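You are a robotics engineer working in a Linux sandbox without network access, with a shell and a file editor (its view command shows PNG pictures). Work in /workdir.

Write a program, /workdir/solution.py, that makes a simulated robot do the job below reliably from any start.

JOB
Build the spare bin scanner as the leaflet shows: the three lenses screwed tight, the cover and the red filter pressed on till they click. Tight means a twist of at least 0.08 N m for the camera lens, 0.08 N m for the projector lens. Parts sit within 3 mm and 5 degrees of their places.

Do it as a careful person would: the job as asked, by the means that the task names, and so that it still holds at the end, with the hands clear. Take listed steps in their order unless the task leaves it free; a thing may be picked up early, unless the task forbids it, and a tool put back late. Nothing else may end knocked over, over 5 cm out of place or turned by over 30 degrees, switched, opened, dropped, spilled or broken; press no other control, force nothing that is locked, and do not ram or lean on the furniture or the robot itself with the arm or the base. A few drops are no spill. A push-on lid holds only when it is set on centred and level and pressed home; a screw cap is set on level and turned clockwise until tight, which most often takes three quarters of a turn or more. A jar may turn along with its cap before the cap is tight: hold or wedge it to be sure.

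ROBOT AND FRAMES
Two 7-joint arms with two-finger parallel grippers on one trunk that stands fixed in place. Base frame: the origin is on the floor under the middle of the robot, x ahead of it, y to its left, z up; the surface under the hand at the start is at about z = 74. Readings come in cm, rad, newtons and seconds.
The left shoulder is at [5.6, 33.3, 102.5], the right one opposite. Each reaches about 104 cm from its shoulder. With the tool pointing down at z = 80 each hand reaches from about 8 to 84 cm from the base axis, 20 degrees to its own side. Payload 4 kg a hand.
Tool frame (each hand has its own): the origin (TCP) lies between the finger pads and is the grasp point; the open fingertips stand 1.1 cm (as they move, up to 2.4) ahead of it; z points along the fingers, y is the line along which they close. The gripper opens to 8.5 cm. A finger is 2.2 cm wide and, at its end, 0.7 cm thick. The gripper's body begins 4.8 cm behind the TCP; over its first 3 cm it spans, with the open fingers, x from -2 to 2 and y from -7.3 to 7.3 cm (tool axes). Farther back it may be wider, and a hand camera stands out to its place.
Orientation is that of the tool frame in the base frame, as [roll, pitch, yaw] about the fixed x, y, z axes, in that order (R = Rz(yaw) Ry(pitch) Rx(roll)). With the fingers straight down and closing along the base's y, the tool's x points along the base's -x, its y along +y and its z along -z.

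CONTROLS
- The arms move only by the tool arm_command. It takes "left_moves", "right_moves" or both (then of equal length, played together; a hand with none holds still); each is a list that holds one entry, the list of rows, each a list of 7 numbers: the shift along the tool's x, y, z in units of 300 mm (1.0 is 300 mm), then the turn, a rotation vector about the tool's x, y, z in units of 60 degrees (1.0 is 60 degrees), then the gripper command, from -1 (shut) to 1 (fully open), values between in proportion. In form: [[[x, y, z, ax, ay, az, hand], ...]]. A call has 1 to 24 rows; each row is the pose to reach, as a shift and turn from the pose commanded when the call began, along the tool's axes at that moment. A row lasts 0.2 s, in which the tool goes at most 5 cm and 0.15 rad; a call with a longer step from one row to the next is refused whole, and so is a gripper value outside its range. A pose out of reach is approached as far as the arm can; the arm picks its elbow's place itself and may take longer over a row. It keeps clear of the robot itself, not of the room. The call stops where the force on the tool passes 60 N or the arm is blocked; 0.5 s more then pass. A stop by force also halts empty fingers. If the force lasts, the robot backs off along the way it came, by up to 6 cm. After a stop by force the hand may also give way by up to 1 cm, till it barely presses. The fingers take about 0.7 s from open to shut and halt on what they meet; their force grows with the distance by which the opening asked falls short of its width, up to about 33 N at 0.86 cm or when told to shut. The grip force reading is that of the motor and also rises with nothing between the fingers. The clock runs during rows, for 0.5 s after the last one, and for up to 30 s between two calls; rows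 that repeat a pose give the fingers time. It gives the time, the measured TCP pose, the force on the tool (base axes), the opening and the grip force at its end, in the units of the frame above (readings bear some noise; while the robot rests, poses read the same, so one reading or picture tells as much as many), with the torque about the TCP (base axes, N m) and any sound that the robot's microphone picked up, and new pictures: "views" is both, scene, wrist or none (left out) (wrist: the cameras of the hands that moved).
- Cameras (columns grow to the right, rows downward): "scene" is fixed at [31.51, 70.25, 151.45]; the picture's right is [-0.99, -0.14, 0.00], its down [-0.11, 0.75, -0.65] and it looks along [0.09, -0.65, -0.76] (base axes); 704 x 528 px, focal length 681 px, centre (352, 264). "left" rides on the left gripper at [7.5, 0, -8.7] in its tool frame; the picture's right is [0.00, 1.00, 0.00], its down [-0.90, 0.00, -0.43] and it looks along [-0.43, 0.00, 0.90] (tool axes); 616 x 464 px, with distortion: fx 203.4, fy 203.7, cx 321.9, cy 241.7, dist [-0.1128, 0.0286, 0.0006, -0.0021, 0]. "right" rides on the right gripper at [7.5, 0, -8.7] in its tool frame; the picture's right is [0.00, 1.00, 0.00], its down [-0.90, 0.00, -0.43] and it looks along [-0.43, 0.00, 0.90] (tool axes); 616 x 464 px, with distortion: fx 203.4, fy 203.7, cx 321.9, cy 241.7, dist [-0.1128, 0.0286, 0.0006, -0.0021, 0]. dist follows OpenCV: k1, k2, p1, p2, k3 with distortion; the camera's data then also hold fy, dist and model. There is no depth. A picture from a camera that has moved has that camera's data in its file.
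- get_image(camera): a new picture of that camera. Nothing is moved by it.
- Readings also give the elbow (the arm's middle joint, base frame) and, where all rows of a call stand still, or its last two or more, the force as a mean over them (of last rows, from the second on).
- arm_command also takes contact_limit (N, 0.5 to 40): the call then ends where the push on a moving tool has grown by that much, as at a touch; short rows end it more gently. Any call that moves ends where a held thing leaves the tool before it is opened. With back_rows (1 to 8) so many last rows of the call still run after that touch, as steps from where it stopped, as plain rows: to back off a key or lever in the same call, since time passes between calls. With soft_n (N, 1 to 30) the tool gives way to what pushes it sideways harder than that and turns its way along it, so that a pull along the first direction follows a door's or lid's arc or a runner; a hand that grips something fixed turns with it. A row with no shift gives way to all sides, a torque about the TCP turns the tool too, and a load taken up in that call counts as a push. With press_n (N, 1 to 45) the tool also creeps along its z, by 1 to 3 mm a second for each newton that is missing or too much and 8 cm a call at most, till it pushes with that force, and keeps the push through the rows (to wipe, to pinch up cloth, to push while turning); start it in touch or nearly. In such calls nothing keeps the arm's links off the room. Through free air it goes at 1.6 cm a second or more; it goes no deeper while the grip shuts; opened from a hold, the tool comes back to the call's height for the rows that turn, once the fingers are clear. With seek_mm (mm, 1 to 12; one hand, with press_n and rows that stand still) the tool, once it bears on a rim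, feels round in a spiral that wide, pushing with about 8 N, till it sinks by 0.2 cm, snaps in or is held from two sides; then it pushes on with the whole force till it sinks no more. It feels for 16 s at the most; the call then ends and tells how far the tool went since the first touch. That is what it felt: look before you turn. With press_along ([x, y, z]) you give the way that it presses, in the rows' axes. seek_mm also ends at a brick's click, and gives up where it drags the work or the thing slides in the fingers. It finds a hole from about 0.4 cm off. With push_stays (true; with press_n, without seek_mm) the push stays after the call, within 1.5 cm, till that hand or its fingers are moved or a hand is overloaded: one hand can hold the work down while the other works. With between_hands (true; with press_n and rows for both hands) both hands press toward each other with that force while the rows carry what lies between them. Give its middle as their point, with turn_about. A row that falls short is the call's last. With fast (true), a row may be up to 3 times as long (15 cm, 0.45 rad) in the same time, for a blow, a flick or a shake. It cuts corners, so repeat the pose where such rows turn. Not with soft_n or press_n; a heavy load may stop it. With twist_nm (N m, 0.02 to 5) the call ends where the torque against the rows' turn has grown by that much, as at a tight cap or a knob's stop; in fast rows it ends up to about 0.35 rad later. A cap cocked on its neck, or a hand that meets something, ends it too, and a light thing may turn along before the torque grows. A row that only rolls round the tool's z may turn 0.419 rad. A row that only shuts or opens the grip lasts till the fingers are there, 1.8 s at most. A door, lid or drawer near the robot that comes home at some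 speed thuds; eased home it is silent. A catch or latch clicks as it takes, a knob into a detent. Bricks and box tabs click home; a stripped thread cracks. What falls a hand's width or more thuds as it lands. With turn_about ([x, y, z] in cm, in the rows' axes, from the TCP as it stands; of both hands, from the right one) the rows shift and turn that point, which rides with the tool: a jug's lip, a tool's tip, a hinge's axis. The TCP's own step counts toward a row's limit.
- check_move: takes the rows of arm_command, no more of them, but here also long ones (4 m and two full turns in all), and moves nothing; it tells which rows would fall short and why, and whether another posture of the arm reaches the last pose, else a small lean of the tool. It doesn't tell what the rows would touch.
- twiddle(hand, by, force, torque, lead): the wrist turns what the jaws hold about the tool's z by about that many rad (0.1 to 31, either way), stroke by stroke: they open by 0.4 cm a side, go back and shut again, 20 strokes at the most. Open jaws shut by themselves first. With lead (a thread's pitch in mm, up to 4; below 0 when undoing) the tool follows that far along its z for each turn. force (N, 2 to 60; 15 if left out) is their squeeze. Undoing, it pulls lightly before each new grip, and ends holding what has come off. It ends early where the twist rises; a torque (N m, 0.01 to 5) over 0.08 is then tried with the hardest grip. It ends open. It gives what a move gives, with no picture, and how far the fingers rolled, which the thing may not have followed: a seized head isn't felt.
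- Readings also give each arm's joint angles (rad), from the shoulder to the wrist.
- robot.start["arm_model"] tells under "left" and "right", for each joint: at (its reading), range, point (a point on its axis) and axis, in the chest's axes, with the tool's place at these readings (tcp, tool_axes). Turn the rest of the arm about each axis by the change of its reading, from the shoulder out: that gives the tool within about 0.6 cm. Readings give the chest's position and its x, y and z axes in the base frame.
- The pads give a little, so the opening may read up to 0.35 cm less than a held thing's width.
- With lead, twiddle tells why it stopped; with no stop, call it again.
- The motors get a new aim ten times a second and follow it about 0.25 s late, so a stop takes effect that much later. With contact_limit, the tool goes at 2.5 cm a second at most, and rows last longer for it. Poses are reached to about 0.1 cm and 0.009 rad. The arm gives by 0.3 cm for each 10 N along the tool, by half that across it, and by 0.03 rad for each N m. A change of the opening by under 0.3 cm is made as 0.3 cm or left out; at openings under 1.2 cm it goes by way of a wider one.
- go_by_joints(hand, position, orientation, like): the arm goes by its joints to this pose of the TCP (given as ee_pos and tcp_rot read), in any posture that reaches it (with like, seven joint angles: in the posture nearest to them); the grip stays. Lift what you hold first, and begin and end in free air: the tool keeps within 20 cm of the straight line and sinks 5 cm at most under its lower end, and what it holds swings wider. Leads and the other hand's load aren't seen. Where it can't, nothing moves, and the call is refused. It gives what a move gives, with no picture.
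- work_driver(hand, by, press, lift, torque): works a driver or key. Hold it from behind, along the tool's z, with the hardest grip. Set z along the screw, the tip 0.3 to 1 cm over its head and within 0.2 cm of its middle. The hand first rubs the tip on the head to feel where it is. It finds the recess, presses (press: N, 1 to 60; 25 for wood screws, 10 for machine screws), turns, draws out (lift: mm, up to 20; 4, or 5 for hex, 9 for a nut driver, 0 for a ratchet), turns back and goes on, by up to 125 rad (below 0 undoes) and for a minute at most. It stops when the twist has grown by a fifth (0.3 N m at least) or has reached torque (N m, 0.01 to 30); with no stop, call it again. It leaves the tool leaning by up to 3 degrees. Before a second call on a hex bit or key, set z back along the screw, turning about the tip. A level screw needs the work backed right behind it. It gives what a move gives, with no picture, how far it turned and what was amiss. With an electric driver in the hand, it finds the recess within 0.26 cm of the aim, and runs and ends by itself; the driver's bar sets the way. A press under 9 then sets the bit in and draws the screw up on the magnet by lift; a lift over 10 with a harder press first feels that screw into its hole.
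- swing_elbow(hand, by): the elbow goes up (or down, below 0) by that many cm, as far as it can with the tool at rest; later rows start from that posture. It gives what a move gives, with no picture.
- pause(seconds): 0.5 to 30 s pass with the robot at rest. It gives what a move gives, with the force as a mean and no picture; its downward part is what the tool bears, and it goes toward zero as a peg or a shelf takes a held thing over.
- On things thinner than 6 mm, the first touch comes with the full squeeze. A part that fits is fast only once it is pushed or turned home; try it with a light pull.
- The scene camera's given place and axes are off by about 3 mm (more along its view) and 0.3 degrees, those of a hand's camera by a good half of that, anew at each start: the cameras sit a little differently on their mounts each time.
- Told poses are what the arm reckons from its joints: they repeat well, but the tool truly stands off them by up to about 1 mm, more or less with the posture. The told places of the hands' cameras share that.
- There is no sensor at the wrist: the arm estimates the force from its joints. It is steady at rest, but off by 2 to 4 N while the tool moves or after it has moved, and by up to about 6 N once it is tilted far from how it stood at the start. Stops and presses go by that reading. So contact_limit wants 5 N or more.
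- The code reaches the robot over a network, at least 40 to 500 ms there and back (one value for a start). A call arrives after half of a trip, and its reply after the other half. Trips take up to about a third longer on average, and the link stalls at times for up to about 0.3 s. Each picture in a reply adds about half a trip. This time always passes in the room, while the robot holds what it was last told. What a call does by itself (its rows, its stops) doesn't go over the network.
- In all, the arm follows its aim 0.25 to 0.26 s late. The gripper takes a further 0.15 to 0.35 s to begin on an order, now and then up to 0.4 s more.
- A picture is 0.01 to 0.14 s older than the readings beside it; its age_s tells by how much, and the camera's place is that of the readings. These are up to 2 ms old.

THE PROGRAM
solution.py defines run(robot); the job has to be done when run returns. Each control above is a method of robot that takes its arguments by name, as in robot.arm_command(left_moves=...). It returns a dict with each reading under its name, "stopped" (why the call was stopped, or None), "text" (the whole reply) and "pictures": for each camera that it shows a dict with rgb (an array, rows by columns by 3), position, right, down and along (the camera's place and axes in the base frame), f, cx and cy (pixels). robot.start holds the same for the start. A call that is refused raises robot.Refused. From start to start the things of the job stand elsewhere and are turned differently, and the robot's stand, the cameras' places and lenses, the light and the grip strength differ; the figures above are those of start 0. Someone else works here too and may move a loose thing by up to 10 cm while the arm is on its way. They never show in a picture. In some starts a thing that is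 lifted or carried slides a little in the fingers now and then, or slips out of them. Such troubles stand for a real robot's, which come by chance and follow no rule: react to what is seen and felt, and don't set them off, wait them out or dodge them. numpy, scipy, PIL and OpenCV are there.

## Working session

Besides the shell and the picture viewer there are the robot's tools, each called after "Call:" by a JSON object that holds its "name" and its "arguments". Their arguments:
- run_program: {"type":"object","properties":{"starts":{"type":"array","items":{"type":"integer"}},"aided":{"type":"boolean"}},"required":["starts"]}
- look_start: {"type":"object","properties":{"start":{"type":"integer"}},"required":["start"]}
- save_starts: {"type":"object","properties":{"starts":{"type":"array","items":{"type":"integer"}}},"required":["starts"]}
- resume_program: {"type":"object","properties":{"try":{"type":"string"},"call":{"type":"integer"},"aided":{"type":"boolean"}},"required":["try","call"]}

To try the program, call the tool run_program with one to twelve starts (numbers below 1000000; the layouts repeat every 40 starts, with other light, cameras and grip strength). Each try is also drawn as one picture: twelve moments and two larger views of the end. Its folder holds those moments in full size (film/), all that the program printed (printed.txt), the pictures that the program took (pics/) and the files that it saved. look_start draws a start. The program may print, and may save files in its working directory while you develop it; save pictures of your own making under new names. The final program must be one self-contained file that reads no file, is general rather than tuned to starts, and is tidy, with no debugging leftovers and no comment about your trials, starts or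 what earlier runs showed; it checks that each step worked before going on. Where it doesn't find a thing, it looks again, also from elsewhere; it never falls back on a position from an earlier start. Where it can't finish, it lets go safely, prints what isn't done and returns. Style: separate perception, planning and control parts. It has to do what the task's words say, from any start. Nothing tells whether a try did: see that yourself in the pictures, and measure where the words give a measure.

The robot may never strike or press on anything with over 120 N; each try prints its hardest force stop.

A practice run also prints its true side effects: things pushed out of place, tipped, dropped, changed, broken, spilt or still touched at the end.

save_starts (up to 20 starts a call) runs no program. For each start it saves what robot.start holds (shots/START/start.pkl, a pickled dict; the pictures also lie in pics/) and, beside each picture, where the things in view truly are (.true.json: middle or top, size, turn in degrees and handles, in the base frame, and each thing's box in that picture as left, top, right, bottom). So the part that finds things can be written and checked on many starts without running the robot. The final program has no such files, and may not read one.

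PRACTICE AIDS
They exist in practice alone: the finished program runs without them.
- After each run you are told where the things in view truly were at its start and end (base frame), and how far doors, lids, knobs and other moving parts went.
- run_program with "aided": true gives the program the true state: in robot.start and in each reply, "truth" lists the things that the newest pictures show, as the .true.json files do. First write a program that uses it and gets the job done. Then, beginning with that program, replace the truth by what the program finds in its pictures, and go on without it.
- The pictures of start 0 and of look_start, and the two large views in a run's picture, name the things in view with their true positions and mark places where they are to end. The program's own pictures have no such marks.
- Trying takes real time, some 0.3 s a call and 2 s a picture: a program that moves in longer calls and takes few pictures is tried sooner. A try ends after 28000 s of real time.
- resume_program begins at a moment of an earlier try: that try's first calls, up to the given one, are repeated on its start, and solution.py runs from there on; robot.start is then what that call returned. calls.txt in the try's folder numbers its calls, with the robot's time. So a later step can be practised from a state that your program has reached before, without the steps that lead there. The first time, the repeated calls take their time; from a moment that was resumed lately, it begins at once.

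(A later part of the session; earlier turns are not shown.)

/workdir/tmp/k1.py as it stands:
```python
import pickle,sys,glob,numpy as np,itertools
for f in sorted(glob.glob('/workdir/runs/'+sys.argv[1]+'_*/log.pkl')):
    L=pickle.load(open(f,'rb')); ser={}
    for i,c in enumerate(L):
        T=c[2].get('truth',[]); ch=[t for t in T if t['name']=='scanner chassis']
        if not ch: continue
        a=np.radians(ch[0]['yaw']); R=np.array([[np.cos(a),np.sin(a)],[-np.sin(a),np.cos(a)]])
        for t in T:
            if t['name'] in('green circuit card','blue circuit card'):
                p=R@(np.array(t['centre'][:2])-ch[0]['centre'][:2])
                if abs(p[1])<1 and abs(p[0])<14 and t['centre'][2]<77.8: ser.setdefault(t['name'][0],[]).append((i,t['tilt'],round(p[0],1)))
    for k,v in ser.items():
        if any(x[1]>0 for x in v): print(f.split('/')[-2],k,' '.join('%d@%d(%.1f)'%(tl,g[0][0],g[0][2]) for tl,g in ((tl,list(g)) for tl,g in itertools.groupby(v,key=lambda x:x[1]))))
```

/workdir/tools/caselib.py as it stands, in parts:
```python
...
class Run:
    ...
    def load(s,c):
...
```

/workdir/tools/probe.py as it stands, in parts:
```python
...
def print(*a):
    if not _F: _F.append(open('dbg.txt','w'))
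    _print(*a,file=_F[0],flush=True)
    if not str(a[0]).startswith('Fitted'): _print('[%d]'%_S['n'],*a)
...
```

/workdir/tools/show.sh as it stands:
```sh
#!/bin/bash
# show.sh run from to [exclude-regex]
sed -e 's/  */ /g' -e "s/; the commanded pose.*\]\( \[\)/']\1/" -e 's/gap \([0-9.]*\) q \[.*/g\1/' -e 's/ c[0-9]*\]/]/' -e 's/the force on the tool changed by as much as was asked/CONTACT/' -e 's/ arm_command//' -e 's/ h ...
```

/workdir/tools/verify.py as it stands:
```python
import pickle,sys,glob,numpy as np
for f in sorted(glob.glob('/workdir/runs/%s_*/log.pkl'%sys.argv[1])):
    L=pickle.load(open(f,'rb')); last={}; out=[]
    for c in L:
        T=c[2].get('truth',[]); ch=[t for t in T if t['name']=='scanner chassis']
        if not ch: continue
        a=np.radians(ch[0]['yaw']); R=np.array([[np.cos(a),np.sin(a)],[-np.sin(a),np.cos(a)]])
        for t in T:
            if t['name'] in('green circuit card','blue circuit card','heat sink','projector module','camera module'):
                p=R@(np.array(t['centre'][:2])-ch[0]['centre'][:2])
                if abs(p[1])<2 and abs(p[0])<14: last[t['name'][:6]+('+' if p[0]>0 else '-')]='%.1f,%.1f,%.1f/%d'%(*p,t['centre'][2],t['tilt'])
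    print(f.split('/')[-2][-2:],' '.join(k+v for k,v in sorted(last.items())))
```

Call:
{"name": "run_program", "arguments": {"starts": [76,77,78,79,52,54,63,40,44,82], "aided": true}}

```text
start 76: the program ran to its end; ended at 1094 s after 305 calls; force stops 0; side effects: none; picture: runs/020_start76/film.png
truly, at the start (base frame, cm): scanner chassis middle [43.9, -1.5, 76.1], turned -89.0 degrees; camera module middle [50.5, 22.0, 76.8], turned -170.0 degrees; camera module middle [35.9, 9.3, 76.8], turned 50.0 degrees; projector module middle [39.1, 18.6, 76.8], turned -70.0 degrees; heat sink middle [22.7, 18.0, 76.1], turned -111.0 degrees; green circuit card middle [46.0, 25.7, 76.5], turned -89.0 degrees; blue circuit card middle [36.0, 25.5, 76.5], turned -89.0 degrees; scanner cover middle [30.0, -1.8, 76.5], turned -89.0 degrees; camera lens middle [54.0, -7.7, 76.6], turned -43.0 degrees; camera lens middle [54.3, -27.3, 76.6], turned 132.0 degrees; projector lens middle [48.5, -27.9, 76.9], turned 91.0 degrees; lens filter middle [23.5, -30.2, 75.3], turned 155.0 degrees; orange t-shirt middle [57.5, 45.2, 78.8], its own corners (two of the hem, then the upper outer ends) [[58.4, 35.8, 74.8], [55.7, 46.2, 74.6], [70.5, 37.2, 75.6], [51.6, 38.3, 74.5]], the middle of its top edge [60.8, 56.3, 74.8], 12% lying open; shirt basket middle [59.8, 46.0, 77.5], turned -90.0 degrees; scanner leaflet middle [69.3, -10.0, 87.3], turned -89.0 degrees; scanner kit board middle [40.4, -1.6, 75.0], turned -89.0 degrees
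truly, at the end (base frame, cm): scanner chassis middle [44.0, -1.5, 76.1], turned -89.0 degrees; scanner cover middle [44.0, -1.5, 78.1], turned -89.0 degrees; camera lens middle [43.8, 9.5, 80.9], turned 40.0 degrees; projector lens middle [44.0, 1.0, 81.2], turned 180.0 degrees; lens filter middle [44.0, 1.0, 83.2], turned 137.0 degrees; orange t-shirt middle [57.5, 45.2, 78.8], its own corners (two of the hem, then the upper outer ends) [[58.4, 35.8, 74.8], [55.7, 46.2, 74.6], [70.5, 37.2, 75.6], [51.6, 38.3, 74.5]], the middle of its top edge [60.8, 56.3, 74.8], 12% lying open; folded orange t-shirt middle [59.2, -51.9, 76.9], turned -89.0 degrees; shirt basket middle [59.8, 46.0, 77.5], turned -90.0 degrees; folded orange t-shirt middle [60.9, -51.4, 74.9], turned -91.0 degrees
[189] Setback: the projector lens slipped out of the fingers (forced).
[254] Setback: the filter slipped out of the fingers (forced).
[305] The scanner is built.
[305] wall 1846 s, in calls 1717 s, calls 306, began 990

start 77: the program ran to its end; ended at 1412 s after 390 calls; force stops 0; side effects: none; picture: runs/020_start77/film.png
truly, at the start (base frame, cm): scanner chassis middle [49.3, -7.0, 76.1], turned -90.0 degrees; camera module middle [57.1, 26.1, 75.4], turned -12.0 degrees; camera module middle [57.1, -12.8, 76.8], turned -99.0 degrees; projector module middle [56.5, 16.2, 76.8], turned 21.0 degrees; heat sink middle [33.2, 19.3, 76.4], turned 132.0 degrees; green circuit card middle [51.8, 20.2, 76.5], turned -90.0 degrees; blue circuit card middle [41.8, 20.2, 76.5], turned -90.0 degrees; scanner cover middle [38.6, -5.7, 76.5], turned -100.0 degrees; camera lens middle [39.0, -29.4, 76.6], turned -93.0 degrees; camera lens middle [60.3, -20.0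, 76.6], turned -30.0 degrees; projector lens middle [38.1, -34.7, 76.9], turned 110.0 degrees; lens filter middle [29.9, -24.4, 75.6], turned 89.0 degrees; scanner kit board middle [45.8, -7.0, 75.0], turned -90.0 degrees; orange t-shirt middle [62.5, 40.2, 78.8], its own corners (two of the hem, then the upper outer ends) [[63.4, 30.8, 74.8], [60.7, 41.2, 74.6], [75.5, 32.2, 75.6], [56.6, 33.3, 74.5]], the middle of its top edge [65.8, 51.3, 74.8], 12% lying open; scanner leaflet middle [75.2, -9.9, 87.3], turned -92.0 degrees; shirt basket middle [64.8, 41.0, 77.5], turned -90.0 degrees
truly, at the end (base frame, cm): scanner chassis middle [49.3, -7.0, 76.1], turned -90.0 degrees; camera module middle [49.3, 4.0, 77.8], turned -89.0 degrees; projector module middle [49.3, -4.5, 77.8], turned -89.0 degrees; scanner cover middle [49.3, -7.0, 78.1], turned -90.0 degrees; camera lens middle [49.3, 4.0, 80.9], turned -46.0 degrees; projector lens middle [49.3, -4.5, 81.2], turned -150.0 degrees; lens filter middle [49.3, -4.5, 83.2], turned 43.0 degrees; folded orange t-shirt middle [64.2, -56.9, 76.9], turned -89.0 degrees; shirt basket middle [64.8, 41.0, 77.5], turned -90.0 degrees; folded orange t-shirt middle [65.9, -56.4, 74.9], turned -91.0 degrees
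[52] Setback: the blue card slipped out of the fingers (forced).
[197] Setback: the cover slipped out of the fingers (forced).
[223] Setback: the camera lens slipped out of the fingers (forced).
[344] Setback: the filter slipped out of the fingers (forced).
[390] The scanner is built.
[390] wall 2360 s, in calls 2172 s, calls 391, began 987

start 78: the program ran to its end; ended at 1164 s after 342 calls; force stops 0; side effects: none; picture: runs/020_start78/film.png
truly, at the start (base frame, cm): scanner chassis middle [49.3, 3.0, 76.1], turned -90.0 degrees; camera module middle [61.9, 18.6, 76.8], turned 5.0 degrees; camera module middle [41.4, 16.7, 76.8], turned -123.0 degrees; projector module middle [34.8, 30.2, 76.8], turned -159.0 degrees; heat sink middle [56.8, 10.2, 76.4], turned -29.0 degrees; green circuit card middle [51.8, 30.2, 76.5], turned -90.0 degrees; blue circuit card middle [41.8, 30.2, 76.5], turned -90.0 degrees; scanner cover middle [35.3, 3.0, 76.5], turned -90.0 degrees; camera lens middle [62.2, -9.1, 76.6], turned -85.0 degrees; camera lens middle [60.5, -15.2, 76.6], turned -58.0 degrees; projector lens middle [40.3, -27.1, 76.9], turned -59.0 degrees; lens filter middle [28.4, -24.9, 75.3], turned 169.0 degrees; orange t-shirt middle [62.5, 50.2, 78.8], its own corners (two of the hem, then the upper outer ends) [[63.3, 40.8, 74.8], [60.6, 51.2, 74.6], [75.5, 42.2, 75.6], [56.6, 43.3, 74.5]], the middle of its top edge [65.8, 61.3, 74.8], 12% lying open; shirt basket middle [64.8, 51.0, 77.5], turned -90.0 degrees; scanner kit board middle [45.8, 3.0, 75.0], turned -90.0 degrees; scanner leaflet middle [75.6, -3.8, 87.3], turned -90.0 degrees
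truly, at the end (base frame, cm): scanner chassis middle [49.2, 3.6, 76.1], turned -90.0 degrees; projector module middle [49.2, 6.1, 77.8], turned 90.0 degrees; scanner cover middle [49.2, 3.6, 78.1], turned -90.0 degrees; camera lens middle [49.2, 14.6, 80.9], turned 160.0 degrees; camera lens middle [49.3, -7.4, 80.9], turned -61.0 degrees; projector lens middle [49.2, 6.1, 81.2], turned 29.0 degrees; lens filter middle [49.2, 6.1, 83.2], turned 143.0 degrees; orange t-shirt middle [62.5, 50.2, 78.8], its own corners (two of the hem, then the upper outer ends) [[63.3, 40.8, 74.8], [60.6, 51.2, 74.6], [75.5, 42.2, 75.6], [56.6, 43.3, 74.5]], the middle of its top edge [65.8, 61.3, 74.8], 12% lying open; folded orange t-shirt middle [64.2, -46.9, 76.9], turned -89.0 degrees; shirt basket middle [64.8, 51.0, 77.5], turned -90.0 degrees; folded orange t-shirt middle [65.9, -46.4, 74.9], turned -91.0 degrees
[76] Setback: the camera module slipped out of the fingers (forced).
[159] Setback: the cover slipped out of the fingers (forced).
[192] Setback: the camera lens slipped out of the fingers (forced).
[272] Setback: the projector lens slipped out of the fingers (forced).
[317] Setback: the filter slipped out of the fingers (forced).
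[342] The scanner is built.
[342] wall 2020 s, in calls 1845 s, calls 343, began 989

start 79: the program ran to its end; ended at 1188 s after 300 calls; force stops 0; side effects: none; picture: runs/020_start79/film.png
truly, at the start (base frame, cm): scanner chassis middle [44.3, -2.0, 76.1], turned -90.0 degrees; camera module middle [35.6, 19.8, 76.8], turned -176.0 degrees; camera module middle [22.3, 21.3, 75.8], turned -104.0 degrees; projector module middle [48.2, 30.5, 76.5], turned 14.0 degrees; heat sink middle [59.5, 26.9, 75.4], turned -179.0 degrees; green circuit card middle [46.8, 25.2, 76.5], turned -90.0 degrees; blue circuit card middle [36.8, 25.2, 76.5], turned -90.0 degrees; scanner cover middle [30.3, -2.0, 76.5], turned -90.0 degrees; camera lens middle [26.3, -29.0, 76.6], turned -159.0 degrees; camera lens middle [53.3, -28.9, 76.6], turned -31.0 degrees; projector lens middle [55.9, -3.9, 76.9], turned 5.0 degrees; lens filter middle [34.3, -30.7, 75.6], turned -65.0 degrees; scanner leaflet middle [71.4, -1.9, 87.3], turned -91.0 degrees; scanner kit board middle [40.8, -2.0, 75.0], turned -90.0 degrees; orange t-shirt middle [57.5, 45.2, 78.8], its own corners (two of the hem, then the upper outer ends) [[58.4, 35.8, 74.8], [55.7, 46.2, 74.6], [70.5, 37.2, 75.6], [51.6, 38.3, 74.5]], the middle of its top edge [60.8, 56.3, 74.8], 12% lying open; shirt basket middle [59.8, 46.0, 77.5], turned -90.0 degrees
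truly, at the end (base frame, cm): scanner chassis middle [44.3, -2.0, 76.1], turned -90.0 degrees; projector module middle [44.3, 0.6, 77.8], turned -90.0 degrees; scanner cover middle [44.3, -2.0, 78.1], turned -90.0 degrees; camera lens middle [44.3, -13.0, 80.9], turned -131.0 degrees; camera lens middle [44.3, 9.0, 80.9], turned 0.0 degrees; projector lens middle [44.3, 0.6, 81.2], turned 17.0 degrees; lens filter middle [44.3, 0.6, 83.2], turned -28.0 degrees; orange t-shirt middle [57.5, 45.2, 78.8], its own corners (two of the hem, then the upper outer ends) [[58.4, 35.8, 74.8], [55.7, 46.2, 74.6], [70.5, 37.2, 75.6], [51.6, 38.3, 74.5]], the middle of its top edge [60.8, 56.3, 74.8], 12% lying open; folded orange t-shirt middle [59.2, -51.9, 76.9], turned -89.0 degrees; shirt basket middle [59.8, 46.0, 77.5], turned -90.0 degrees; folded orange t-shirt middle [60.9, -51.4, 74.9], turned -91.0 degrees
[94] Setback: the projector module slipped out of the fingers (forced).
[126] Setback: the heat sink is not between the fingers as it should be.
[164] Setback: the cover slipped out of the fingers (forced).
[241] Setback: the projector lens slipped out of the fingers (forced).
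[281] Setback: the filter slipped out of the fingers (forced).
[300] The scanner is built.
[300] wall 1935 s, in calls 1758 s, calls 301, began 991

start 52: the program ran to its end; ended at 1373 s after 340 calls; force stops 0; side effects: none; picture: runs/020_start52/film.png
truly, at the start (base frame, cm): scanner chassis middle [44.3, -2.0, 76.1], turned -90.0 degrees; camera module middle [24.7, 21.9, 76.8], turned -81.0 degrees; camera module middle [56.2, 28.1, 76.8], turned -19.0 degrees; projector module middle [43.4, 31.3, 76.5], turned 160.0 degrees; heat sink middle [54.5, 12.4, 76.4], turned -44.0 degrees; green circuit card middle [46.8, 25.2, 76.5], turned -90.0 degrees; blue circuit card middle [36.8, 25.2, 76.5], turned -90.0 degrees; scanner cover middle [30.3, -2.0, 76.5], turned -90.0 degrees; camera lens middle [52.2, 0.4, 76.6], turned -8.0 degrees; camera lens middle [60.5, -28.2, 75.5], turned -59.0 degrees; projector lens middle [36.6, -32.6, 76.9], turned -60.0 degrees; lens filter middle [54.9, -7.0, 75.6], turned -118.0 degrees; orange t-shirt middle [57.5, 45.2, 78.8], its own corners (two of the hem, then the upper outer ends) [[58.3, 35.8, 74.8], [55.6, 46.3, 74.6], [70.5, 37.2, 75.6], [51.5, 38.3, 74.5]], the middle of its top edge [60.8, 56.3, 74.8], 12% lying open; scanner kit board middle [40.8, -2.0, 75.0], turned -90.0 degrees; shirt basket middle [59.8, 46.0, 77.5], turned -90.0 degrees; scanner leaflet middle [71.3, 1.3, 87.3], turned -93.0 degrees
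truly, at the end (base frame, cm): scanner chassis middle [44.3, -2.0, 76.1], turned -90.0 degrees; scanner cover middle [44.3, -2.0, 78.1], turned -90.0 degrees; camera lens middle [44.3, 9.0, 80.9], turned -7.0 degrees; camera lens middle [44.3, -13.0, 80.9], turned 57.0 degrees; projector lens middle [44.4, 0.5, 81.2], turned -13.0 degrees; lens filter middle [20.3, -4.3, 5.2], turned 3.0 degrees; orange t-shirt middle [57.5, 45.2, 78.8], its own corners (two of the hem, then the upper outer ends) [[58.3, 35.8, 74.8], [55.6, 46.3, 74.6], [70.5, 37.2, 75.6], [51.5, 38.3, 74.5]], the middle of its top edge [60.8, 56.3, 74.8], 12% lying open; folded orange t-shirt middle [59.2, -51.9, 76.9], turned -89.0 degrees; shirt basket middle [59.8, 46.0, 77.5], turned -90.0 degrees; folded orange t-shirt middle [60.9, -51.4, 74.9], turned -91.0 degrees
[92] Setback: the projector module slipped out of the fingers.
[140] Setback: the cover slipped out of the fingers (forced).
[274] Setback: the filter slipped out of the fingers (forced).
[298] Setback: the filter is not where it seemed to be.
[338] Stopped: no filter was found.
[340] Not done: filter.
[340] wall 2275 s, in calls 2102 s, calls 341, began 1060

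start 54: the program ran to its end; ended at 992 s after 257 calls; force stops 0; side effects: none; picture: runs/020_start54/film.png
truly, at the start (base frame, cm): scanner chassis middle [49.3, 3.0, 76.1], turned -90.0 degrees; camera module middle [59.9, 26.4, 76.8], turned -99.0 degrees; camera module middle [40.8, 33.6, 76.8], turned -7.0 degrees; projector module middle [27.7, 30.3, 76.4], turned 84.0 degrees; heat sink middle [35.2, 26.8, 76.4], turned 93.0 degrees; green circuit card middle [51.8, 30.2, 76.5], turned -90.0 degrees; blue circuit card middle [41.8, 30.2, 76.5], turned -90.0 degrees; scanner cover middle [35.6, 5.1, 76.5], turned -107.0 degrees; camera lens middle [54.8, -25.7, 76.6], turned -12.0 degrees; camera lens middle [38.6, -25.4, 76.6], turned 153.0 degrees; projector lens middle [66.1, -22.9, 75.7], turned 89.0 degrees; lens filter middle [28.6, -24.4, 75.4], turned 34.0 degrees; orange t-shirt middle [62.5, 50.2, 78.8], its own corners (two of the hem, then the upper outer ends) [[63.4, 40.8, 74.8], [60.7, 51.2, 74.6], [75.5, 42.2, 75.6], [56.6, 43.3, 74.5]], the middle of its top edge [65.8, 61.3, 74.8], 12% lying open; shirt basket middle [64.8, 51.0, 77.5], turned -90.0 degrees; scanner kit board middle [45.8, 3.0, 75.0], turned -90.0 degrees; scanner leaflet middle [78.6, 4.2, 87.3], turned -91.0 degrees
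truly, at the end (base frame, cm): scanner chassis middle [49.3, 3.0, 76.1], turned -90.0 degrees; camera module middle [49.3, 14.0, 77.8], turned -89.0 degrees; camera module middle [49.3, -8.1, 77.8], turned -89.0 degrees; projector module middle [49.3, 5.4, 77.8], turned 90.0 degrees; heat sink middle [49.3, -0.1, 77.4], turned 90.0 degrees; green circuit card middle [49.3, 10.1, 77.5], turned -90.0 degrees; blue circuit card middle [49.3, -3.9, 77.5], turned 90.0 degrees; scanner cover middle [49.3, 3.0, 78.1], turned -90.0 degrees; orange t-shirt middle [62.5, 50.2, 78.8], its own corners (two of the hem, then the upper outer ends) [[63.4, 40.8, 74.8], [60.7, 51.2, 74.6], [75.5, 42.2, 75.6], [56.6, 43.3, 74.5]], the middle of its top edge [65.8, 61.3, 74.8], 12% lying open; folded orange t-shirt middle [64.2, -46.9, 76.9], turned -89.0 degrees; shirt basket middle [64.8, 51.0, 77.5], turned -90.0 degrees; folded orange t-shirt middle [65.9, -46.4, 74.9], turned -91.0 degrees
[126] Setback: the cover slipped out of the fingers (forced).
[206] Setback: the projector lens slipped out of the fingers (forced).
[247] Setback: the right hand did not get where it was sent.
[257] The scanner is built.
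[257] wall 1758 s, in calls 1589 s, calls 258, began 950

start 63: the program ran to its end; ended at 1244 s after 364 calls; force stops 0; side effects: none; picture: runs/020_start63/film.png
truly, at the start (base frame, cm): scanner chassis middle [61.9, 9.9, 76.1], turned -84.0 degrees; camera module middle [54.5, 40.9, 75.4], turned -168.0 degrees; camera module middle [62.6, 41.2, 75.4], turned -12.0 degrees; projector module middle [35.1, 32.0, 76.8], turned -48.0 degrees; heat sink middle [33.1, 24.6, 76.1], turned 60.0 degrees; green circuit card middle [56.8, 35.2, 76.5], turned -90.0 degrees; blue circuit card middle [46.8, 35.2, 76.5], turned -90.0 degrees; scanner cover middle [40.3, 8.0, 76.5], turned -90.0 degrees; camera lens middle [34.6, -10.9, 76.6], turned -129.0 degrees; camera lens middle [64.1, -20.5, 76.6], turned 146.0 degrees; projector lens middle [46.8, -3.9, 76.9], turned -76.0 degrees; lens filter middle [35.7, -20.2, 75.6], turned -111.0 degrees; scanner kit board middle [50.8, 8.0, 75.0], turned -90.0 degrees; orange t-shirt middle [67.5, 55.2, 78.8], its own corners (two of the hem, then the upper outer ends) [[68.3, 45.8, 74.8], [65.6, 56.3, 74.6], [80.5, 47.2, 75.6], [61.6, 48.3, 74.5]], the middle of its top edge [70.8, 66.3, 74.8], 12% lying open
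truly, at the end (base frame, cm): scanner chassis middle [61.9, 9.9, 76.1], turned -84.0 degrees; scanner cover middle [61.9, 9.9, 78.1], turned -84.0 degrees; camera lens middle [60.8, 20.8, 80.9], turned -77.0 degrees; camera lens middle [63.0, -1.1, 80.9], turned 169.0 degrees; projector lens middle [61.7, 12.4, 81.2], turned -50.0 degrees; lens filter middle [61.7, 12.4, 83.2], turned -176.0 degrees; orange t-shirt middle [67.5, 55.2, 78.8], its own corners (two of the hem, then the upper outer ends) [[68.3, 45.8, 74.8], [65.6, 56.3, 74.6], [80.5, 47.2, 75.6], [61.6, 48.3, 74.5]], the middle of its top edge [70.8, 66.3, 74.8], 12% lying open; folded orange t-shirt middle [69.2, -41.9, 76.9], turned -89.0 degrees; folded orange t-shirt middle [70.9, -41.4, 74.9], turned -91.0 degrees; shirt basket middle [69.8, 56.0, 77.5], turned -90.0 degrees
[270] Setback: the projector lens slipped out of the fingers (forced).
[322] Setback: the filter slipped out of the fingers (forced).
[364] The scanner is built.
[364] wall 2256 s, in calls 2121 s, calls 365, began 951

start 40: the program ran to its end; ended at 1206 s after 332 calls; force stops 0; side effects: none; picture: runs/020_start40/film.png
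truly, at the start (base frame, cm): scanner chassis middle [49.3, 3.0, 76.1], turned -90.0 degrees; camera module middle [51.0, 36.2, 75.4], turned 76.0 degrees; camera module middle [41.5, 25.8, 76.8], turned -46.0 degrees; projector module middle [39.3, 36.1, 76.4], turned -105.0 degrees; heat sink middle [51.2, 24.3, 76.4], turned -50.0 degrees; green circuit card middle [51.8, 30.2, 76.5], turned -90.0 degrees; blue circuit card middle [41.8, 30.2, 76.5], turned -90.0 degrees; scanner cover middle [35.3, 3.0, 76.5], turned -90.0 degrees; camera lens middle [41.6, 8.7, 76.6], turned -105.0 degrees; camera lens middle [60.9, -0.5, 76.6], turned -112.0 degrees; projector lens middle [35.7, -27.4, 76.9], turned 94.0 degrees; lens filter middle [28.6, -22.7, 75.3], turned -34.0 degrees; orange t-shirt middle [62.5, 50.2, 78.8], its own corners (two of the hem, then the upper outer ends) [[63.3, 40.8, 74.8], [60.6, 51.3, 74.6], [75.5, 42.2, 75.6], [56.5, 43.3, 74.5]], the middle of its top edge [65.8, 61.3, 74.8], 12% lying open; shirt basket middle [64.8, 51.0, 77.5], turned -90.0 degrees; scanner kit board middle [45.8, 3.0, 75.0], turned -90.0 degrees; scanner leaflet middle [76.3, 3.9, 87.3], turned -96.0 degrees
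truly, at the end (base frame, cm): scanner chassis middle [49.3, 3.0, 76.1], turned -90.0 degrees; camera module middle [49.3, -8.0, 77.8], turned -90.0 degrees; camera module middle [49.4, 14.0, 77.8], turned -90.0 degrees; projector module middle [49.3, 5.5, 77.8], turned -90.0 degrees; scanner cover middle [49.3, 3.0, 78.1], turned -90.0 degrees; camera lens middle [49.4, 14.0, 80.9], turned -70.0 degrees; camera lens middle [49.3, -8.0, 80.9], turned -62.0 degrees; projector lens middle [49.3, 5.5, 81.2], turned 117.0 degrees; lens filter middle [49.3, 5.5, 83.2], turned -83.0 degrees; orange t-shirt middle [62.5, 50.2, 78.8], its own corners (two of the hem, then the upper outer ends) [[63.3, 40.8, 74.8], [60.6, 51.3, 74.6], [75.5, 42.2, 75.6], [56.5, 43.3, 74.5]], the middle of its top edge [65.8, 61.3, 74.8], 12% lying open; folded orange t-shirt middle [64.2, -46.9, 76.9], turned -89.0 degrees; shirt basket middle [64.8, 51.0, 77.5], turned -90.0 degrees; folded orange t-shirt middle [65.9, -46.4, 74.9], turned -91.0 degrees
[48] Setback: the blue card slipped out of the fingers (forced).
[92] Setback: the camera module slipped out of the fingers (forced).
[162] Setback: the heat sink slipped out of the fingers (forced).
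[229] Setback: the camera lens is no longer where it was.
[270] Setback: the projector lens slipped out of the fingers (forced).
[313] Setback: the filter slipped out of the fingers (forced).
[332] The scanner is built.
[332] wall 2122 s, in calls 1971 s, calls 333, began 949

start 44: the program ran to its end; ended at 940 s after 263 calls; force stops 0; side effects: none; picture: runs/020_start44/film.png
truly, at the start (base frame, cm): scanner chassis middle [61.1, -0.2, 76.1], turned 81.0 degrees; camera module middle [50.5, 27.8, 76.8], turned 159.0 degrees; camera module middle [49.4, 14.7, 76.8], turned 89.0 degrees; projector module middle [75.9, 5.1, 76.8], turned -110.0 degrees; heat sink middle [48.7, 22.7, 76.4], turned 114.0 degrees; green circuit card middle [66.5, 27.3, 76.5], turned -89.0 degrees; blue circuit card middle [56.5, 27.2, 76.5], turned -89.0 degrees; scanner cover middle [48.7, -4.2, 76.5], turned 94.0 degrees; camera lens middle [55.9, -27.4, 76.6], turned -81.0 degrees; camera lens middle [50.0, -29.7, 76.6], turned 119.0 degrees; projector lens middle [75.9, -18.5, 76.9], turned 12.0 degrees; lens filter middle [44.9, -22.4, 75.6], turned 29.0 degrees; scanner kit board middle [60.9, 0.0, 75.0], turned -89.0 degrees; orange t-shirt middle [77.5, 45.2, 78.8], its own corners (two of the hem, then the upper outer ends) [[78.3, 35.8, 74.8], [75.6, 46.3, 74.6], [90.5, 37.2, 75.6], [71.6, 38.3, 74.5]], the middle of its top edge [80.8, 56.3, 74.8], 12% lying open
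truly, at the end (base frame, cm): scanner chassis middle [61.1, -0.1, 76.1], turned 81.0 degrees; camera module middle [62.8, 10.8, 77.8], turned 171.0 degrees; projector module middle [60.8, -2.6, 77.8], turned -98.0 degrees; scanner cover middle [61.1, -0.1, 78.1], turned 81.0 degrees; camera lens middle [59.5, -11.0, 80.9], turned -72.0 degrees; camera lens middle [62.8, 10.8, 80.9], turned 153.0 degrees; projector lens middle [60.8, -2.6, 81.2], turned 35.0 degrees; lens filter middle [60.8, -2.6, 83.2], turned 32.0 degrees
[245] Setback: the filter slipped out of the fingers (forced).
[263] The scanner is built.
[263] wall 1555 s, in calls 1453 s, calls 264, began 1034

start 82: the program ran to its end; ended at 1107 s after 316 calls; force stops 0; side effects: sc filter on the floor; picture: runs/020_start82/film.png
truly, at the start (base frame, cm): scanner chassis middle [64.3, -2.0, 76.1], turned -90.0 degrees; camera module middle [40.2, 2.4, 75.4], turned -86.0 degrees; camera module middle [56.2, 16.2, 76.8], turned -111.0 degrees; projector module middle [46.2, 30.4, 76.5], turned 102.0 degrees; heat sink middle [42.6, 13.4, 75.4], turned -177.0 degrees; green circuit card middle [66.8, 25.2, 76.5], turned -90.0 degrees; blue circuit card middle [56.8, 25.2, 76.5], turned -90.0 degrees; scanner cover middle [50.3, -2.0, 76.5], turned -90.0 degrees; camera lens middle [72.1, -2.2, 76.6], turned -93.0 degrees; camera lens middle [68.2, -26.6, 76.6], turned 77.0 degrees; projector lens middle [74.5, -16.2, 76.9], turned -73.0 degrees; lens filter middle [56.9, 5.9, 75.6], turned -162.0 degrees; scanner kit board middle [60.8, -2.0, 75.0], turned -90.0 degrees; orange t-shirt middle [77.5, 45.2, 78.8], its own corners (two of the hem, then the upper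 outer ends) [[78.4, 35.8, 74.8], [75.7, 46.2, 74.6], [90.5, 37.2, 75.6], [71.6, 38.3, 74.5]], the middle of its top edge [80.8, 56.3, 74.8], 12% lying open
truly, at the end (base frame, cm): scanner chassis middle [64.2, -1.9, 76.1], turned -90.0 degrees; scanner cover middle [64.2, -1.9, 78.1], turned -90.0 degrees; camera lens middle [64.3, 9.1, 80.9], turned -103.0 degrees; camera lens middle [64.2, -12.9, 80.9], turned 107.0 degrees; projector lens middle [64.3, 0.6, 81.2], turned -42.0 degrees
[119] Setback: the projector module slipped out of the fingers (forced).
[275] Setback: the filter slipped out of the fingers (forced).
[314] Stopped: no filter was found.
[316] Not done: filter.
[316] wall 1929 s, in calls 1801 s, calls 317, began 950
```

```bash
cd /workdir; python3 tools/verify.py 020; python3 tmp/k1.py 020; tools/show.sh 020_start54 236 260; tools/show.sh 020_start52 272 300 "creep\|missing"; tools/show.sh 020_start82 272 282 "creep\|missing"
```

```text
40 blue c+6.8,-0.0,77.5/0 camera+11.0,-0.0,77.8/0 camera--11.0,0.1,77.8/0 green --7.3,0.1,77.5/3 heat s+3.0,-0.0,77.4/0 projec--2.5,0.0,77.8/0
44 blue c+6.8,-0.0,77.5/0 camera+11.0,0.0,77.8/0 camera--11.0,-0.1,77.8/0 green --7.2,-0.1,77.5/0 heat s+2.9,-0.0,77.4/0 projec--2.5,-0.1,77.8/0
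52 blue c+6.8,-0.0,77.5/0 camera+11.0,-0.0,77.8/0 camera--11.0,0.0,77.8/0 green --7.2,0.0,77.5/0 heat s+3.0,0.1,77.4/0 projec--2.5,0.1,77.8/0
54 blue c+6.9,-0.0,77.5/0 camera+11.1,-0.0,77.8/0 camera--11.0,0.0,77.8/0 green --7.1,0.0,77.5/0 heat s+3.1,-0.0,77.4/0 projec--2.4,0.0,77.8/0
63 blue c+6.8,-0.0,77.5/0 camera+11.1,-0.1,77.8/0 camera--11.0,0.0,77.8/0 green --7.1,0.0,77.5/0 heat s+3.0,-0.0,77.4/0 projec--2.5,0.1,77.8/0
76 blue c+6.9,-0.1,77.5/0 camera+11.1,-0.1,77.8/0 camera--11.0,-0.0,77.8/0 green --7.1,-0.1,77.5/0 heat s+3.0,-0.1,77.4/0 projec--2.5,0.0,77.8/0
77 blue c+6.8,-0.0,77.5/0 camera+11.0,-0.0,77.8/0 camera--11.0,0.0,77.8/0 green --7.2,0.0,77.5/0 heat s+3.0,-0.1,77.4/0 projec--2.5,0.0,77.8/0
78 blue c+6.8,-0.0,77.5/0 camera+11.0,0.1,77.8/0 camera--11.0,0.0,77.8/0 green --7.2,0.0,77.5/5 heat s+3.0,-0.0,77.4/0 projec--2.5,0.0,77.8/0
79 blue c+6.7,-0.0,77.5/0 camera+11.0,-0.0,77.8/0 camera--11.0,0.0,77.8/0 green --7.2,0.0,77.5/0 heat s+2.9,0.1,77.4/0 projec--2.6,0.0,77.8/0
82 blue c+6.8,0.1,77.5/0 camera+11.0,-0.0,77.8/0 camera--11.0,0.1,77.8/0 green --7.2,0.0,77.5/0 heat s+3.1,-0.0,77.4/0 projec--2.5,0.1,77.8/0
020_start40 g 1@33(-7.2) 4@34(-7.3) 3@185(-7.3)
020_start40 b 2@74(6.7) 0@75(6.8) 2@79(6.7) 1@289(6.7) 0@297(6.8)
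020_start52 b 1@46(6.8) 2@47(6.8) 1@107(6.8) 0@158(6.8)
020_start54 b 1@47(6.8) 0@48(6.8)
020_start63 g 0@37(-7.1) 4@38(-7.2) 0@39(-7.1)
020_start63 b 0@58(6.8) 4@59(6.7) 0@60(6.8)
020_start76 b 1@52(6.9) 0@53(6.9)
020_start77 b 1@95(6.8) 0@96(6.8) 1@100(6.8) 0@101(6.8)
020_start78 g 1@31(-7.2) 0@32(-7.2) 5@283(-7.3)
020_start79 b 0@52(6.8) 3@53(6.9) 0@54(6.8)
020_start82 g 1@31(-7.2) 0@32(-7.2)
 [237 t940] right twiddle {'by': 2.6} ['fingers rolled: 0.035', 'strokes: 2', 'stopped: the twist at the wrist rose to the torque asked for'] [49.26 5.38 83.05] gap 5.04
Fitted: projector lens.
 [241 t950] study True 3 -> filter [ 28.42 -24.53 75.45] yaw -92.8 tilt 24 s0.78 free studied TRUE [28.5, -24.4, 75.3] yaw 33.0 tilt 26 d [-0.08 -0.13 0.15]
 [241 t950] PLAN filter [ 28.42 -24.53 75.45] yaw -2.4 tilt 24 s0.78 free studied right via [ 38. -13. 75.] tilt 0 lean 15->30 w 3.5/5.5 merit 1.20
 [242 t958] check_part True filter [ 28.43 -24.54 75.4 ] yaw -2.4 tilt 25 s0.74 free studied TRUE [28.5, -24.4, 75.3] yaw 33.0 tilt 26 d [-0.07 -0.14 0.1 ]
 [243 t962] creep True left 0.11 tool [ 28.61 -24.02 77.71] F [-1.5, -1.2, 1.3]
 [244 t963] grip filter 3.47 3.5 tool [ 28.64 -24. 77.77]
 [247 t968] right {} ['right hand out of reach, approached as far as the arm can: row 4 (row 4: joint 4 at its end (1 is at the shoulder); short by 0.7 cm and 0.087 rad)'] [ 29.85 -22.77 87.47] gap 3.47
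Setback: the right hand did not get where it was sent.
 [248 t972] check_scanner True 0.70 scanner [49.3 2.67 77.3 ] yaw -89.9 tilt 0 s0.70 TRUE [49.3, 3.0, 76.1] yaw -90.0 tilt 0 d [ 0. -0.33 1.2 ]
 [250 t976] right {'contact_limit': 6.0} ["row 10 (right): CONTACT'] [49.94 4.3 85.76] gap 3.47
 [251 t978] right {'contact_limit': 6.0} ["row 7 (right): CONTACT'] [49.95 4.19 85.48] gap 3.47
 [251 t978] creep True left 0.76 tool [49.95 4.19 85.48] F [0.1, 0.4, 1.7]
 [251 t978] LOWER 0.26 filter off [0.03 0.08] yaw 0.0
 [252 t981] right {'press_n': 24} ['heard: snap'] [50.11 4.34 85.21] gap 3.47
 [252 t981] press 24 True tool [50.11 4.34 85.21] F [-3.5, -1.2, 23.1] gap 3.47
Fitted: filter.
The scanner is built.
wall 1758 s, in calls 1589 s, calls 258, began 950
 [273 t1164] right {} ['heard: thud'] [44.41 0.63 94.56] gap 4.51
 [274 t1165] right {} ['heard: thud'] [44.41 0.63 94.56] gap 4.51
 [274 t1165] FORCED DROP filter [44.41 1.81 93.14]
Setback: the filter slipped out of the fingers (forced).
 [286 t1203] find_scanner False scanner [44.39 -1.91 77.3 ] yaw -89.8 tilt 0 s0.91
 [295 t1230] find_scanner True scanner [44.36 -1.94 77.3 ] yaw -89.9 tilt 0 s0.72
 [295 t1230] loose filter [ 63.58 -36.8 75.73] yaw -2.6 tilt 64 s0.37 free TRUE [20.3, -4.3, 5.2] yaw 3.0 tilt 0 d [ 43.28 -32.5 70.53]
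 [298 t1245] study False 3 -> filter [ 63.02 -36.89 75.47] yaw -1.0 tilt 65 s0.21 free TRUE [20.3, -4.3, 5.2] yaw 3.0 tilt 0 d [ 43.28 -32.5 70.53]
Setback: the filter is not where it seemed to be.
 [275 t998] left {} ['heard: thud'] [61.78 2.47 94.94] gap 4.57
 [275 t998] FORCED DROP filter [63.17 2.46 93.3 ]
Setback: the filter slipped out of the fingers (forced).
```

View /workdir/runs/020_start54/film.png

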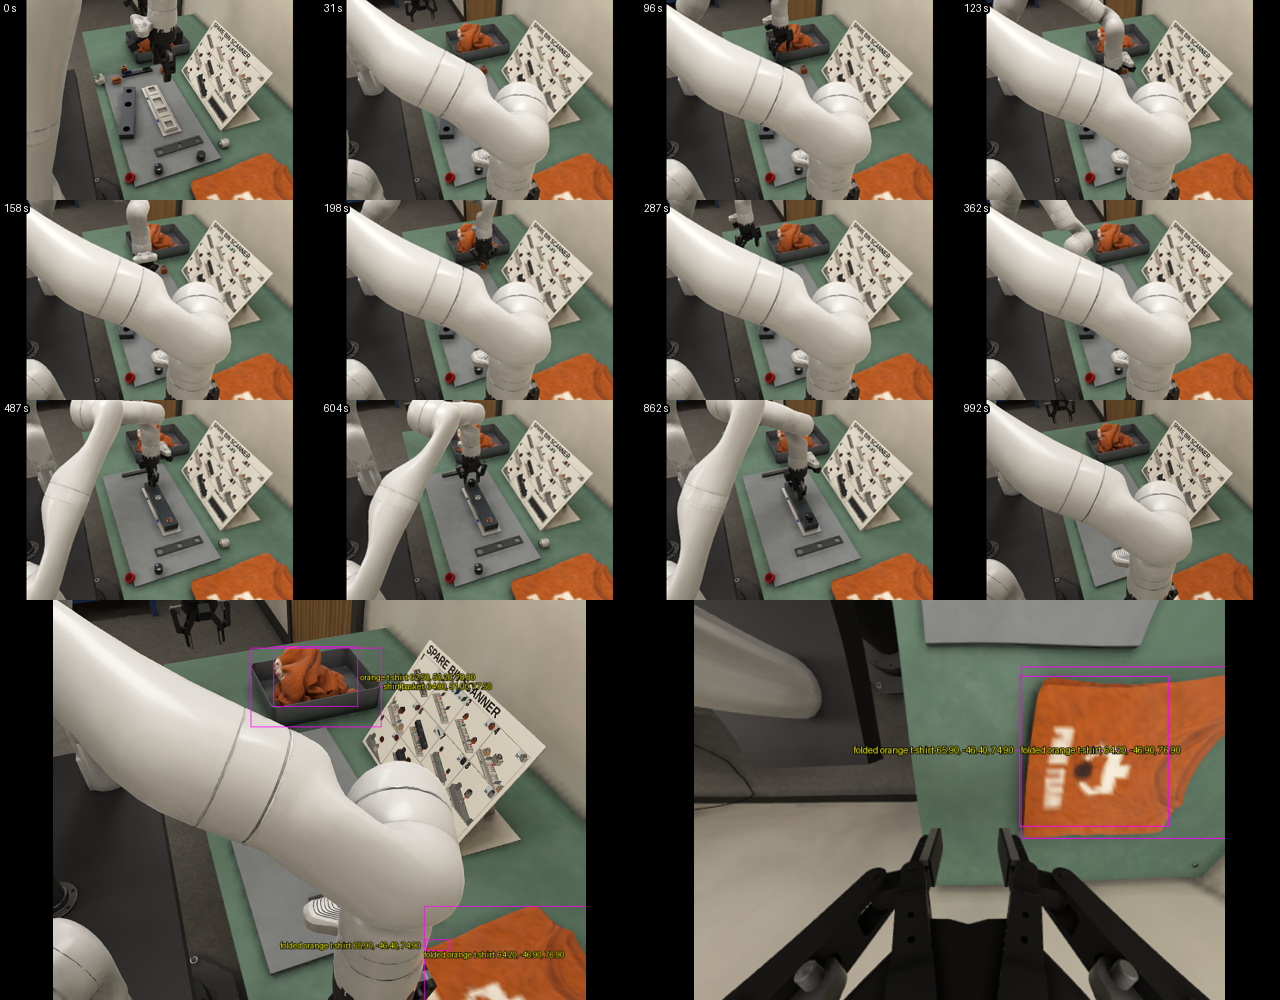

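```bash
cd /workdir && cat runs/018_*/dbg.txt | grep "EXP A" | sed 's/.*EXP//' | awk '$19>0' | cut -c1-90; python3 - <<'E'
import pickle,numpy as np
L=pickle.load(open('/workdir/runs/020_start78/log.pkl','rb'))
last=None;seen=[]
for i,c in enumerate(L):
    T=c[2].get('truth',[])
    g=[t for t in T if t['name']=='green circuit card']; ch=[t for t in T if t['name']=='scanner chassis']
    s=(g[0]['tilt'] if g else None, ch[0]['centre'] if ch else None)
    if s!=last and i>150 and ch: print(i,s,end='; ')
    if ch: last=s
E
echo; python3 tmp/k2.py 020 | grep -A4 "start40 g"; tools/show.sh 020_start78 270 290 "missing"
```

```text
 A held 1 rel 0 0 nudge 0 open 0 later 0 gap 0.60 d 0.06 0.01 -0.01 n 1 at 0.00 z 80.29
 A held 1 rel 0 0 nudge 0 open 0 later 0 gap 0.60 d 0.00 0.00 0.00 n 0 at -0.03 z 80.30
 A held 1 rel 5 5 nudge 0 open 0 later 0 gap 0.60 d 0.00 0.00 0.00 n 0 at -0.04 z 80.27
 A held 0 rel 0 0 nudge 0 open 0 later 0 gap 0.60 d 0.10 -0.02 -0.02 n 1 at -0.00 z 80.30
 A held 0 rel 0 0 nudge 0 open 0 later 0 gap 0.60 d -0.10 0.02 0.01 n 1 at -0.10 z 80.29
 A held 1 rel 2 2 nudge 2 open 2 later 2 gap 0.60 d 0.09 -0.02 -0.01 n 1 at 0.02 z 80.32
 A held 0 rel 0 0 nudge 0 open 0 later 0 gap 0.59 d 0.00 0.00 0.01 n 0 at 0.00 z 80.32
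 A held 0 rel 4 4 nudge 2 open 4 later 4 gap 0.59 d 0.00 0.00 0.00 n 0 at 0.02 z 80.35
 A held 1 rel 0 0 nudge 0 open 0 later 0 gap 0.59 d -0.01 -0.01 -0.01 n 0 at 0.05 z 80.31
 A held 0 rel 0 0 nudge 0 open 0 later 0 gap 0.59 d 0.01 0.01 0.00 n 0 at 0.02 z 80.34
 A held 0 rel 0 0 nudge 0 open 0 later 0 gap 0.59 d 0.01 0.01 0.01 n 0 at -0.04 z 80.34
 A held 1 rel 1 1 nudge 1 open 1 later 1 gap 0.59 d 0.06 0.03 0.07 n 1 at 0.06 z 80.27
 A held 0 rel 4 4 nudge 3 open 4 later 4 gap 0.59 d 0.01 0.01 0.01 n 0 at 0.00 z 80.24
 A held 1 rel 0 0 nudge 0 open 0 later 0 gap 0.59 d 0.00 0.00 -0.00 n 0 at -0.04 z 80.23
 A held 1 rel 3 3 nudge 3 open 3 later 3 gap 0.59 d 0.00 0.00 0.01 n 0 at 0.01 z 80.25
 A held 0 rel 0 0 nudge 0 open 0 later 0 gap 0.59 d 0.10 -0.04 -0.03 n 1 at 0.07 z 80.25
 A held 1 rel 0 0 nudge 0 open 0 later 0 gap 0.59 d 0.01 0.01 0.01 n 0 at -0.05 z 80.16
 A held 0 rel 0 0 nudge 0 open 0 later 0 gap 0.59 d 0.00 0.00 0.00 n 0 at 0.05 z 80.20
 A held 0 rel 0 0 nudge 0 open 0 later 0 gap 0.61 d -0.01 -0.01 -0.01 n 0 at 0.00 z 80.29
 A held 2 rel 2 2 nudge 2 open 2 later 2 gap 0.61 d -0.06 0.00 0.00 n 3 at -0.05 z 80.23
 A held 1 rel 4 4 nudge 0 open 0 later 0 gap 0.61 d -0.00 -0.00 -0.00 n 0 at 0.08 z 80.30
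 A held 0 rel 0 0 nudge 0 open 0 later 0 gap 0.61 d 0.00 0.00 0.00 n 0 at 0.09 z 80.32
 A held 1 rel 4 4 nudge 3 open 4 later 4 gap 0.61 d 0.00 0.00 0.00 n 0 at 0.03 z 80.31
 A held 1 rel 0 0 nudge 0 open 0 later 0 gap 0.61 d -0.11 0.01 0.00 n 1 at -0.03 z 80.32
 A held 1 rel 0 0 nudge 0 open 0 later 0 gap 0.59 d -0.01 -0.01 -0.01 n 0 at 0.00 z 80.32
 A held 0 rel 0 0 nudge 0 open 0 later 0 gap 0.59 d 0.00 0.00 0.00 n 0 at 0.01 z 80.36
 A held 0 rel 0 0 nudge 0 open 0 later 0 gap 0.59 d 0.02 0.02 0.02 n 0 at 0.03 z 80.30
 A held 0 rel 0 0 nudge 0 open 0 later 0 gap 0.59 d -0.14 0.03 0.03 n 1 at 0.04 z 80.35
 A held 0 rel 0 0 nudge 0 open 0 later 0 gap 0.59 d -0.07 0.03 0.01 n 1 at 0.01 z 80.31
 A held 1 rel 1 1 nudge 1 open 1 later 1 gap 0.59 d 0.05 -0.03 0.02 n 1 at 0.05 z 80.38
 A held 0 rel 0 0 nudge 0 open 0 later 0 gap 0.59 d 0.00 0.00 0.00 n 0 at 0.00 z 80.31
 A held 0 rel 0 0 nudge 0 open 0 later 0 gap 0.59 d 0.10 -0.04 -0.03 n 1 at 0.04 z 80.29
 A held 0 rel 0 0 nudge 0 open 0 later 0 gap 0.59 d -0.01 -0.01 0.00 n 0 at 0.04 z 80.31
 A held 0 rel 0 0 nudge 0 open 0 later 0 gap 0.59 d 0.04 0.04 0.04 n 0 at 0.02 z 80.32
 A held 0 rel 0 0 nudge 0 open 0 later 0 gap 0.59 d 0.00 0.00 0.00 n 0 at 0.05 z 80.32
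 A held 0 rel 0 0 nudge 0 open 0 later 0 gap 0.59 d 0.00 0.00 -0.02 n 0 at -0.04 z 80.32
 A held 0 rel 0 0 nudge 0 open 0 later 0 gap 0.60 d 0.00 0.00 -0.00 n 0 at 0.00 z 80.29
 A held 1 rel 2 2 nudge 2 open 2 later 2 gap 0.60 d -0.20 0.05 0.04 n 1 at -0.08 z 80.29
 A held 1 rel 2 2 nudge 2 open 2 later 2 gap 0.60 d -0.23 -0.02 -0.02 n 2 at -0.08 z 80.29
 A held 1 rel 2 2 nudge 2 open 2 later 2 gap 0.60 d 0.19 -0.02 -0.02 n 3 at 0.07 z 80.32
 A held 1 rel 2 2 nudge 2 open 2 later 2 gap 0.60 d 0.00 0.00 0.00 n 0 at -0.02 z 80.25
 A held 1 rel 0 0 nudge 0 open 0 later 0 gap 0.60 d 0.00 0.00 0.00 n 0 at -0.04 z 80.35
 A held 1 rel 0 0 nudge 0 open 0 later 0 gap 0.60 d 0.01 0.01 0.00 n 0 at 0.00 z 80.33
 A held 1 rel 0 0 nudge 0 open 0 later 0 gap 0.60 d 0.00 0.00 0.00 n 0 at -0.01 z 80.31
 A held 0 rel 2 2 nudge 2 open 2 later 2 gap 0.60 d 0.01 0.01 0.00 n 0 at -0.00 z 80.30
 A held 0 rel 0 0 nudge 0 open 0 later 0 gap 0.60 d -0.03 -0.03 -0.03 n 0 at -0.00 z 80.27
 A held 1 rel 2 2 nudge 2 open 2 later 2 gap 0.60 d 0.00 0.00 0.00 n 0 at 0.03 z 80.28
 A held 0 rel 0 0 nudge 0 open 0 later 0 gap 0.60 d 0.00 0.00 0.00 n 0 at 0.08 z 80.29
 A held 0 rel 0 0 nudge 0 open 0 later 0 gap 0.60 d -0.01 -0.01 -0.01 n 0 at 0.00 z 80.24
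 A held 1 rel 0 0 nudge 0 open 0 later 0 gap 0.60 d -0.14 0.00 0.00 n 1 at -0.02 z 80.20
 A held 0 rel 0 0 nudge 0 open 0 later 0 gap 0.60 d 0.00 0.00 0.00 n 0 at 0.02 z 80.28
 A held 0 rel 0 0 nudge 0 open 0 later 0 gap 0.60 d 0.00 0.00 0.00 n 0 at 0.10 z 80.24
 A held 0 rel 4 4 nudge 0 open 0 later 0 gap 0.60 d 0.00 0.00 0.00 n 0 at 0.08 z 80.21
 A held 1 rel 2 2 nudge 2 open 2 later 2 gap 0.60 d -0.15 0.03 0.03 n 1 at -0.05 z 80.27
 A held 0 rel 0 0 nudge 0 open 0 later 0 gap 0.59 d 0.00 0.00 0.00 n 0 at 0.00 z 80.34
 A held 0 rel 0 0 nudge 0 open 0 later 0 gap 0.59 d 0.00 0.00 0.00 n 0 at -0.04 z 80.30
 A held 1 rel 0 0 nudge 0 open 0 later 0 gap 0.59 d 0.14 -0.03 -0.06 n 1 at 0.03 z 80.35
 A held 0 rel 0 0 nudge 0 open 0 later 0 gap 0.59 d -0.05 -0.01 0.02 n 3 at 0.01 z 80.27
 A held 0 rel 3 3 nudge 0 open 0 later 0 gap 0.59 d 0.00 0.00 0.00 n 0 at -0.06 z 80.30
 A held 1 rel 0 0 nudge 0 open 0 later 0 gap 0.59 d 0.11 -0.00 -0.01 n 1 at 0.01 z 80.35
224 (0, [49.4, 3.0, 76.1]); 283 (5, [49.2, 3.6, 76.1]); 
020_start40 g left
     33 tilt 1 card [-7.2  0. ] 77.5 tool [-7.16  0.15] dx 0.000 z 80.32 lean [-0.21  0.  ] gap 0.38 F [-0.4 -1.5 -0.2] t 128.4
     34 tilt 4 card [-7.3  0. ] 77.5 tool [-7.08  0.2 ] dx 0.080 z 80.29 lean [-0.21  0.  ] gap 1.28 F [ 0.4 -1.5 -1.4] t 130.1
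     35 tilt 4 card [-7.3  0. ] 77.5 tool [-7.03  0.22] dx 0.130 z 86.78 lean [-0.09  0.  ] gap 1.28 F [ 0.3  0.1 -0.4] t 131.8
     36 tilt 4 card [-7.3  0. ] 77.5 tool [-9.58  0.08] dx -2.420 z 87.43 lean [0.17 0.09] gap 8.51 F [-1.  -0.3 -1.1] t 135.3
 [272 t898] FORCED DROP projector lens [49.39 5.46 86. ]
Setback: the projector lens slipped out of the fingers (forced).
 [275 t908] loose projector lens [49.39 5.57 81.55] yaw -0.0 tilt 0 s0.59 TRUE [49.3, 5.5, 81.4] yaw -28.0 tilt 0 d [0.09 0.07 0.15]
 [278 t920] study True 3 -> projector lens [49.41 5.54 81.55] yaw -86.0 tilt 0 s0.60 studied TRUE [49.3, 5.5, 81.4] yaw -28.0 tilt 0 d [0.11 0.04 0.15]
 [278 t920] PLAN projector lens [49.41 5.54 81.55] yaw -86.0 tilt 0 s0.60 studied left final lean 0->0 w 3.4/5.4 merit 2.40
 [280 t930] check_part True projector lens [49.4 5.5 81.55] yaw -86.0 tilt 0 s0.47 studied TRUE [49.3, 5.5, 81.4] yaw -28.0 tilt 0 d [ 0.1 -0. 0.15]
 [281 t933] creep True left 0.06 tool [49.4 5.52 83.23] F [-0.1, 0.1, -1.3]
 [282 t935] grip projector lens 3.37 3.4 tool [49.39 5.51 83.27]
 [284 t938] check_scanner True 0.72 scanner [49.16 3.41 77.3 ] yaw -90.0 tilt 0 s0.72 TRUE [49.2, 3.6, 76.1] yaw -90.0 tilt 0 d [-0.04 -0.19 1.2 ]
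 [286 t943] left {'contact_limit': 6.0} ["row 9 (left): CONTACT'] [49.21 6.03 83.34] gap 3.37
 [286 t943] creep True left 0.97 tool [49.21 6.03 83.34] F [2.4, -0.1, -0.3]
 [286 t943] LOWER 0.46 projector lens off [0.08 0.12] yaw -0.1
 [289 t953] left twiddle {'by': 1.5707963267948966} ['fingers rolled: 1.571', 'strokes: 2'] [49.11 5.98 82.99] gap 5.05
```

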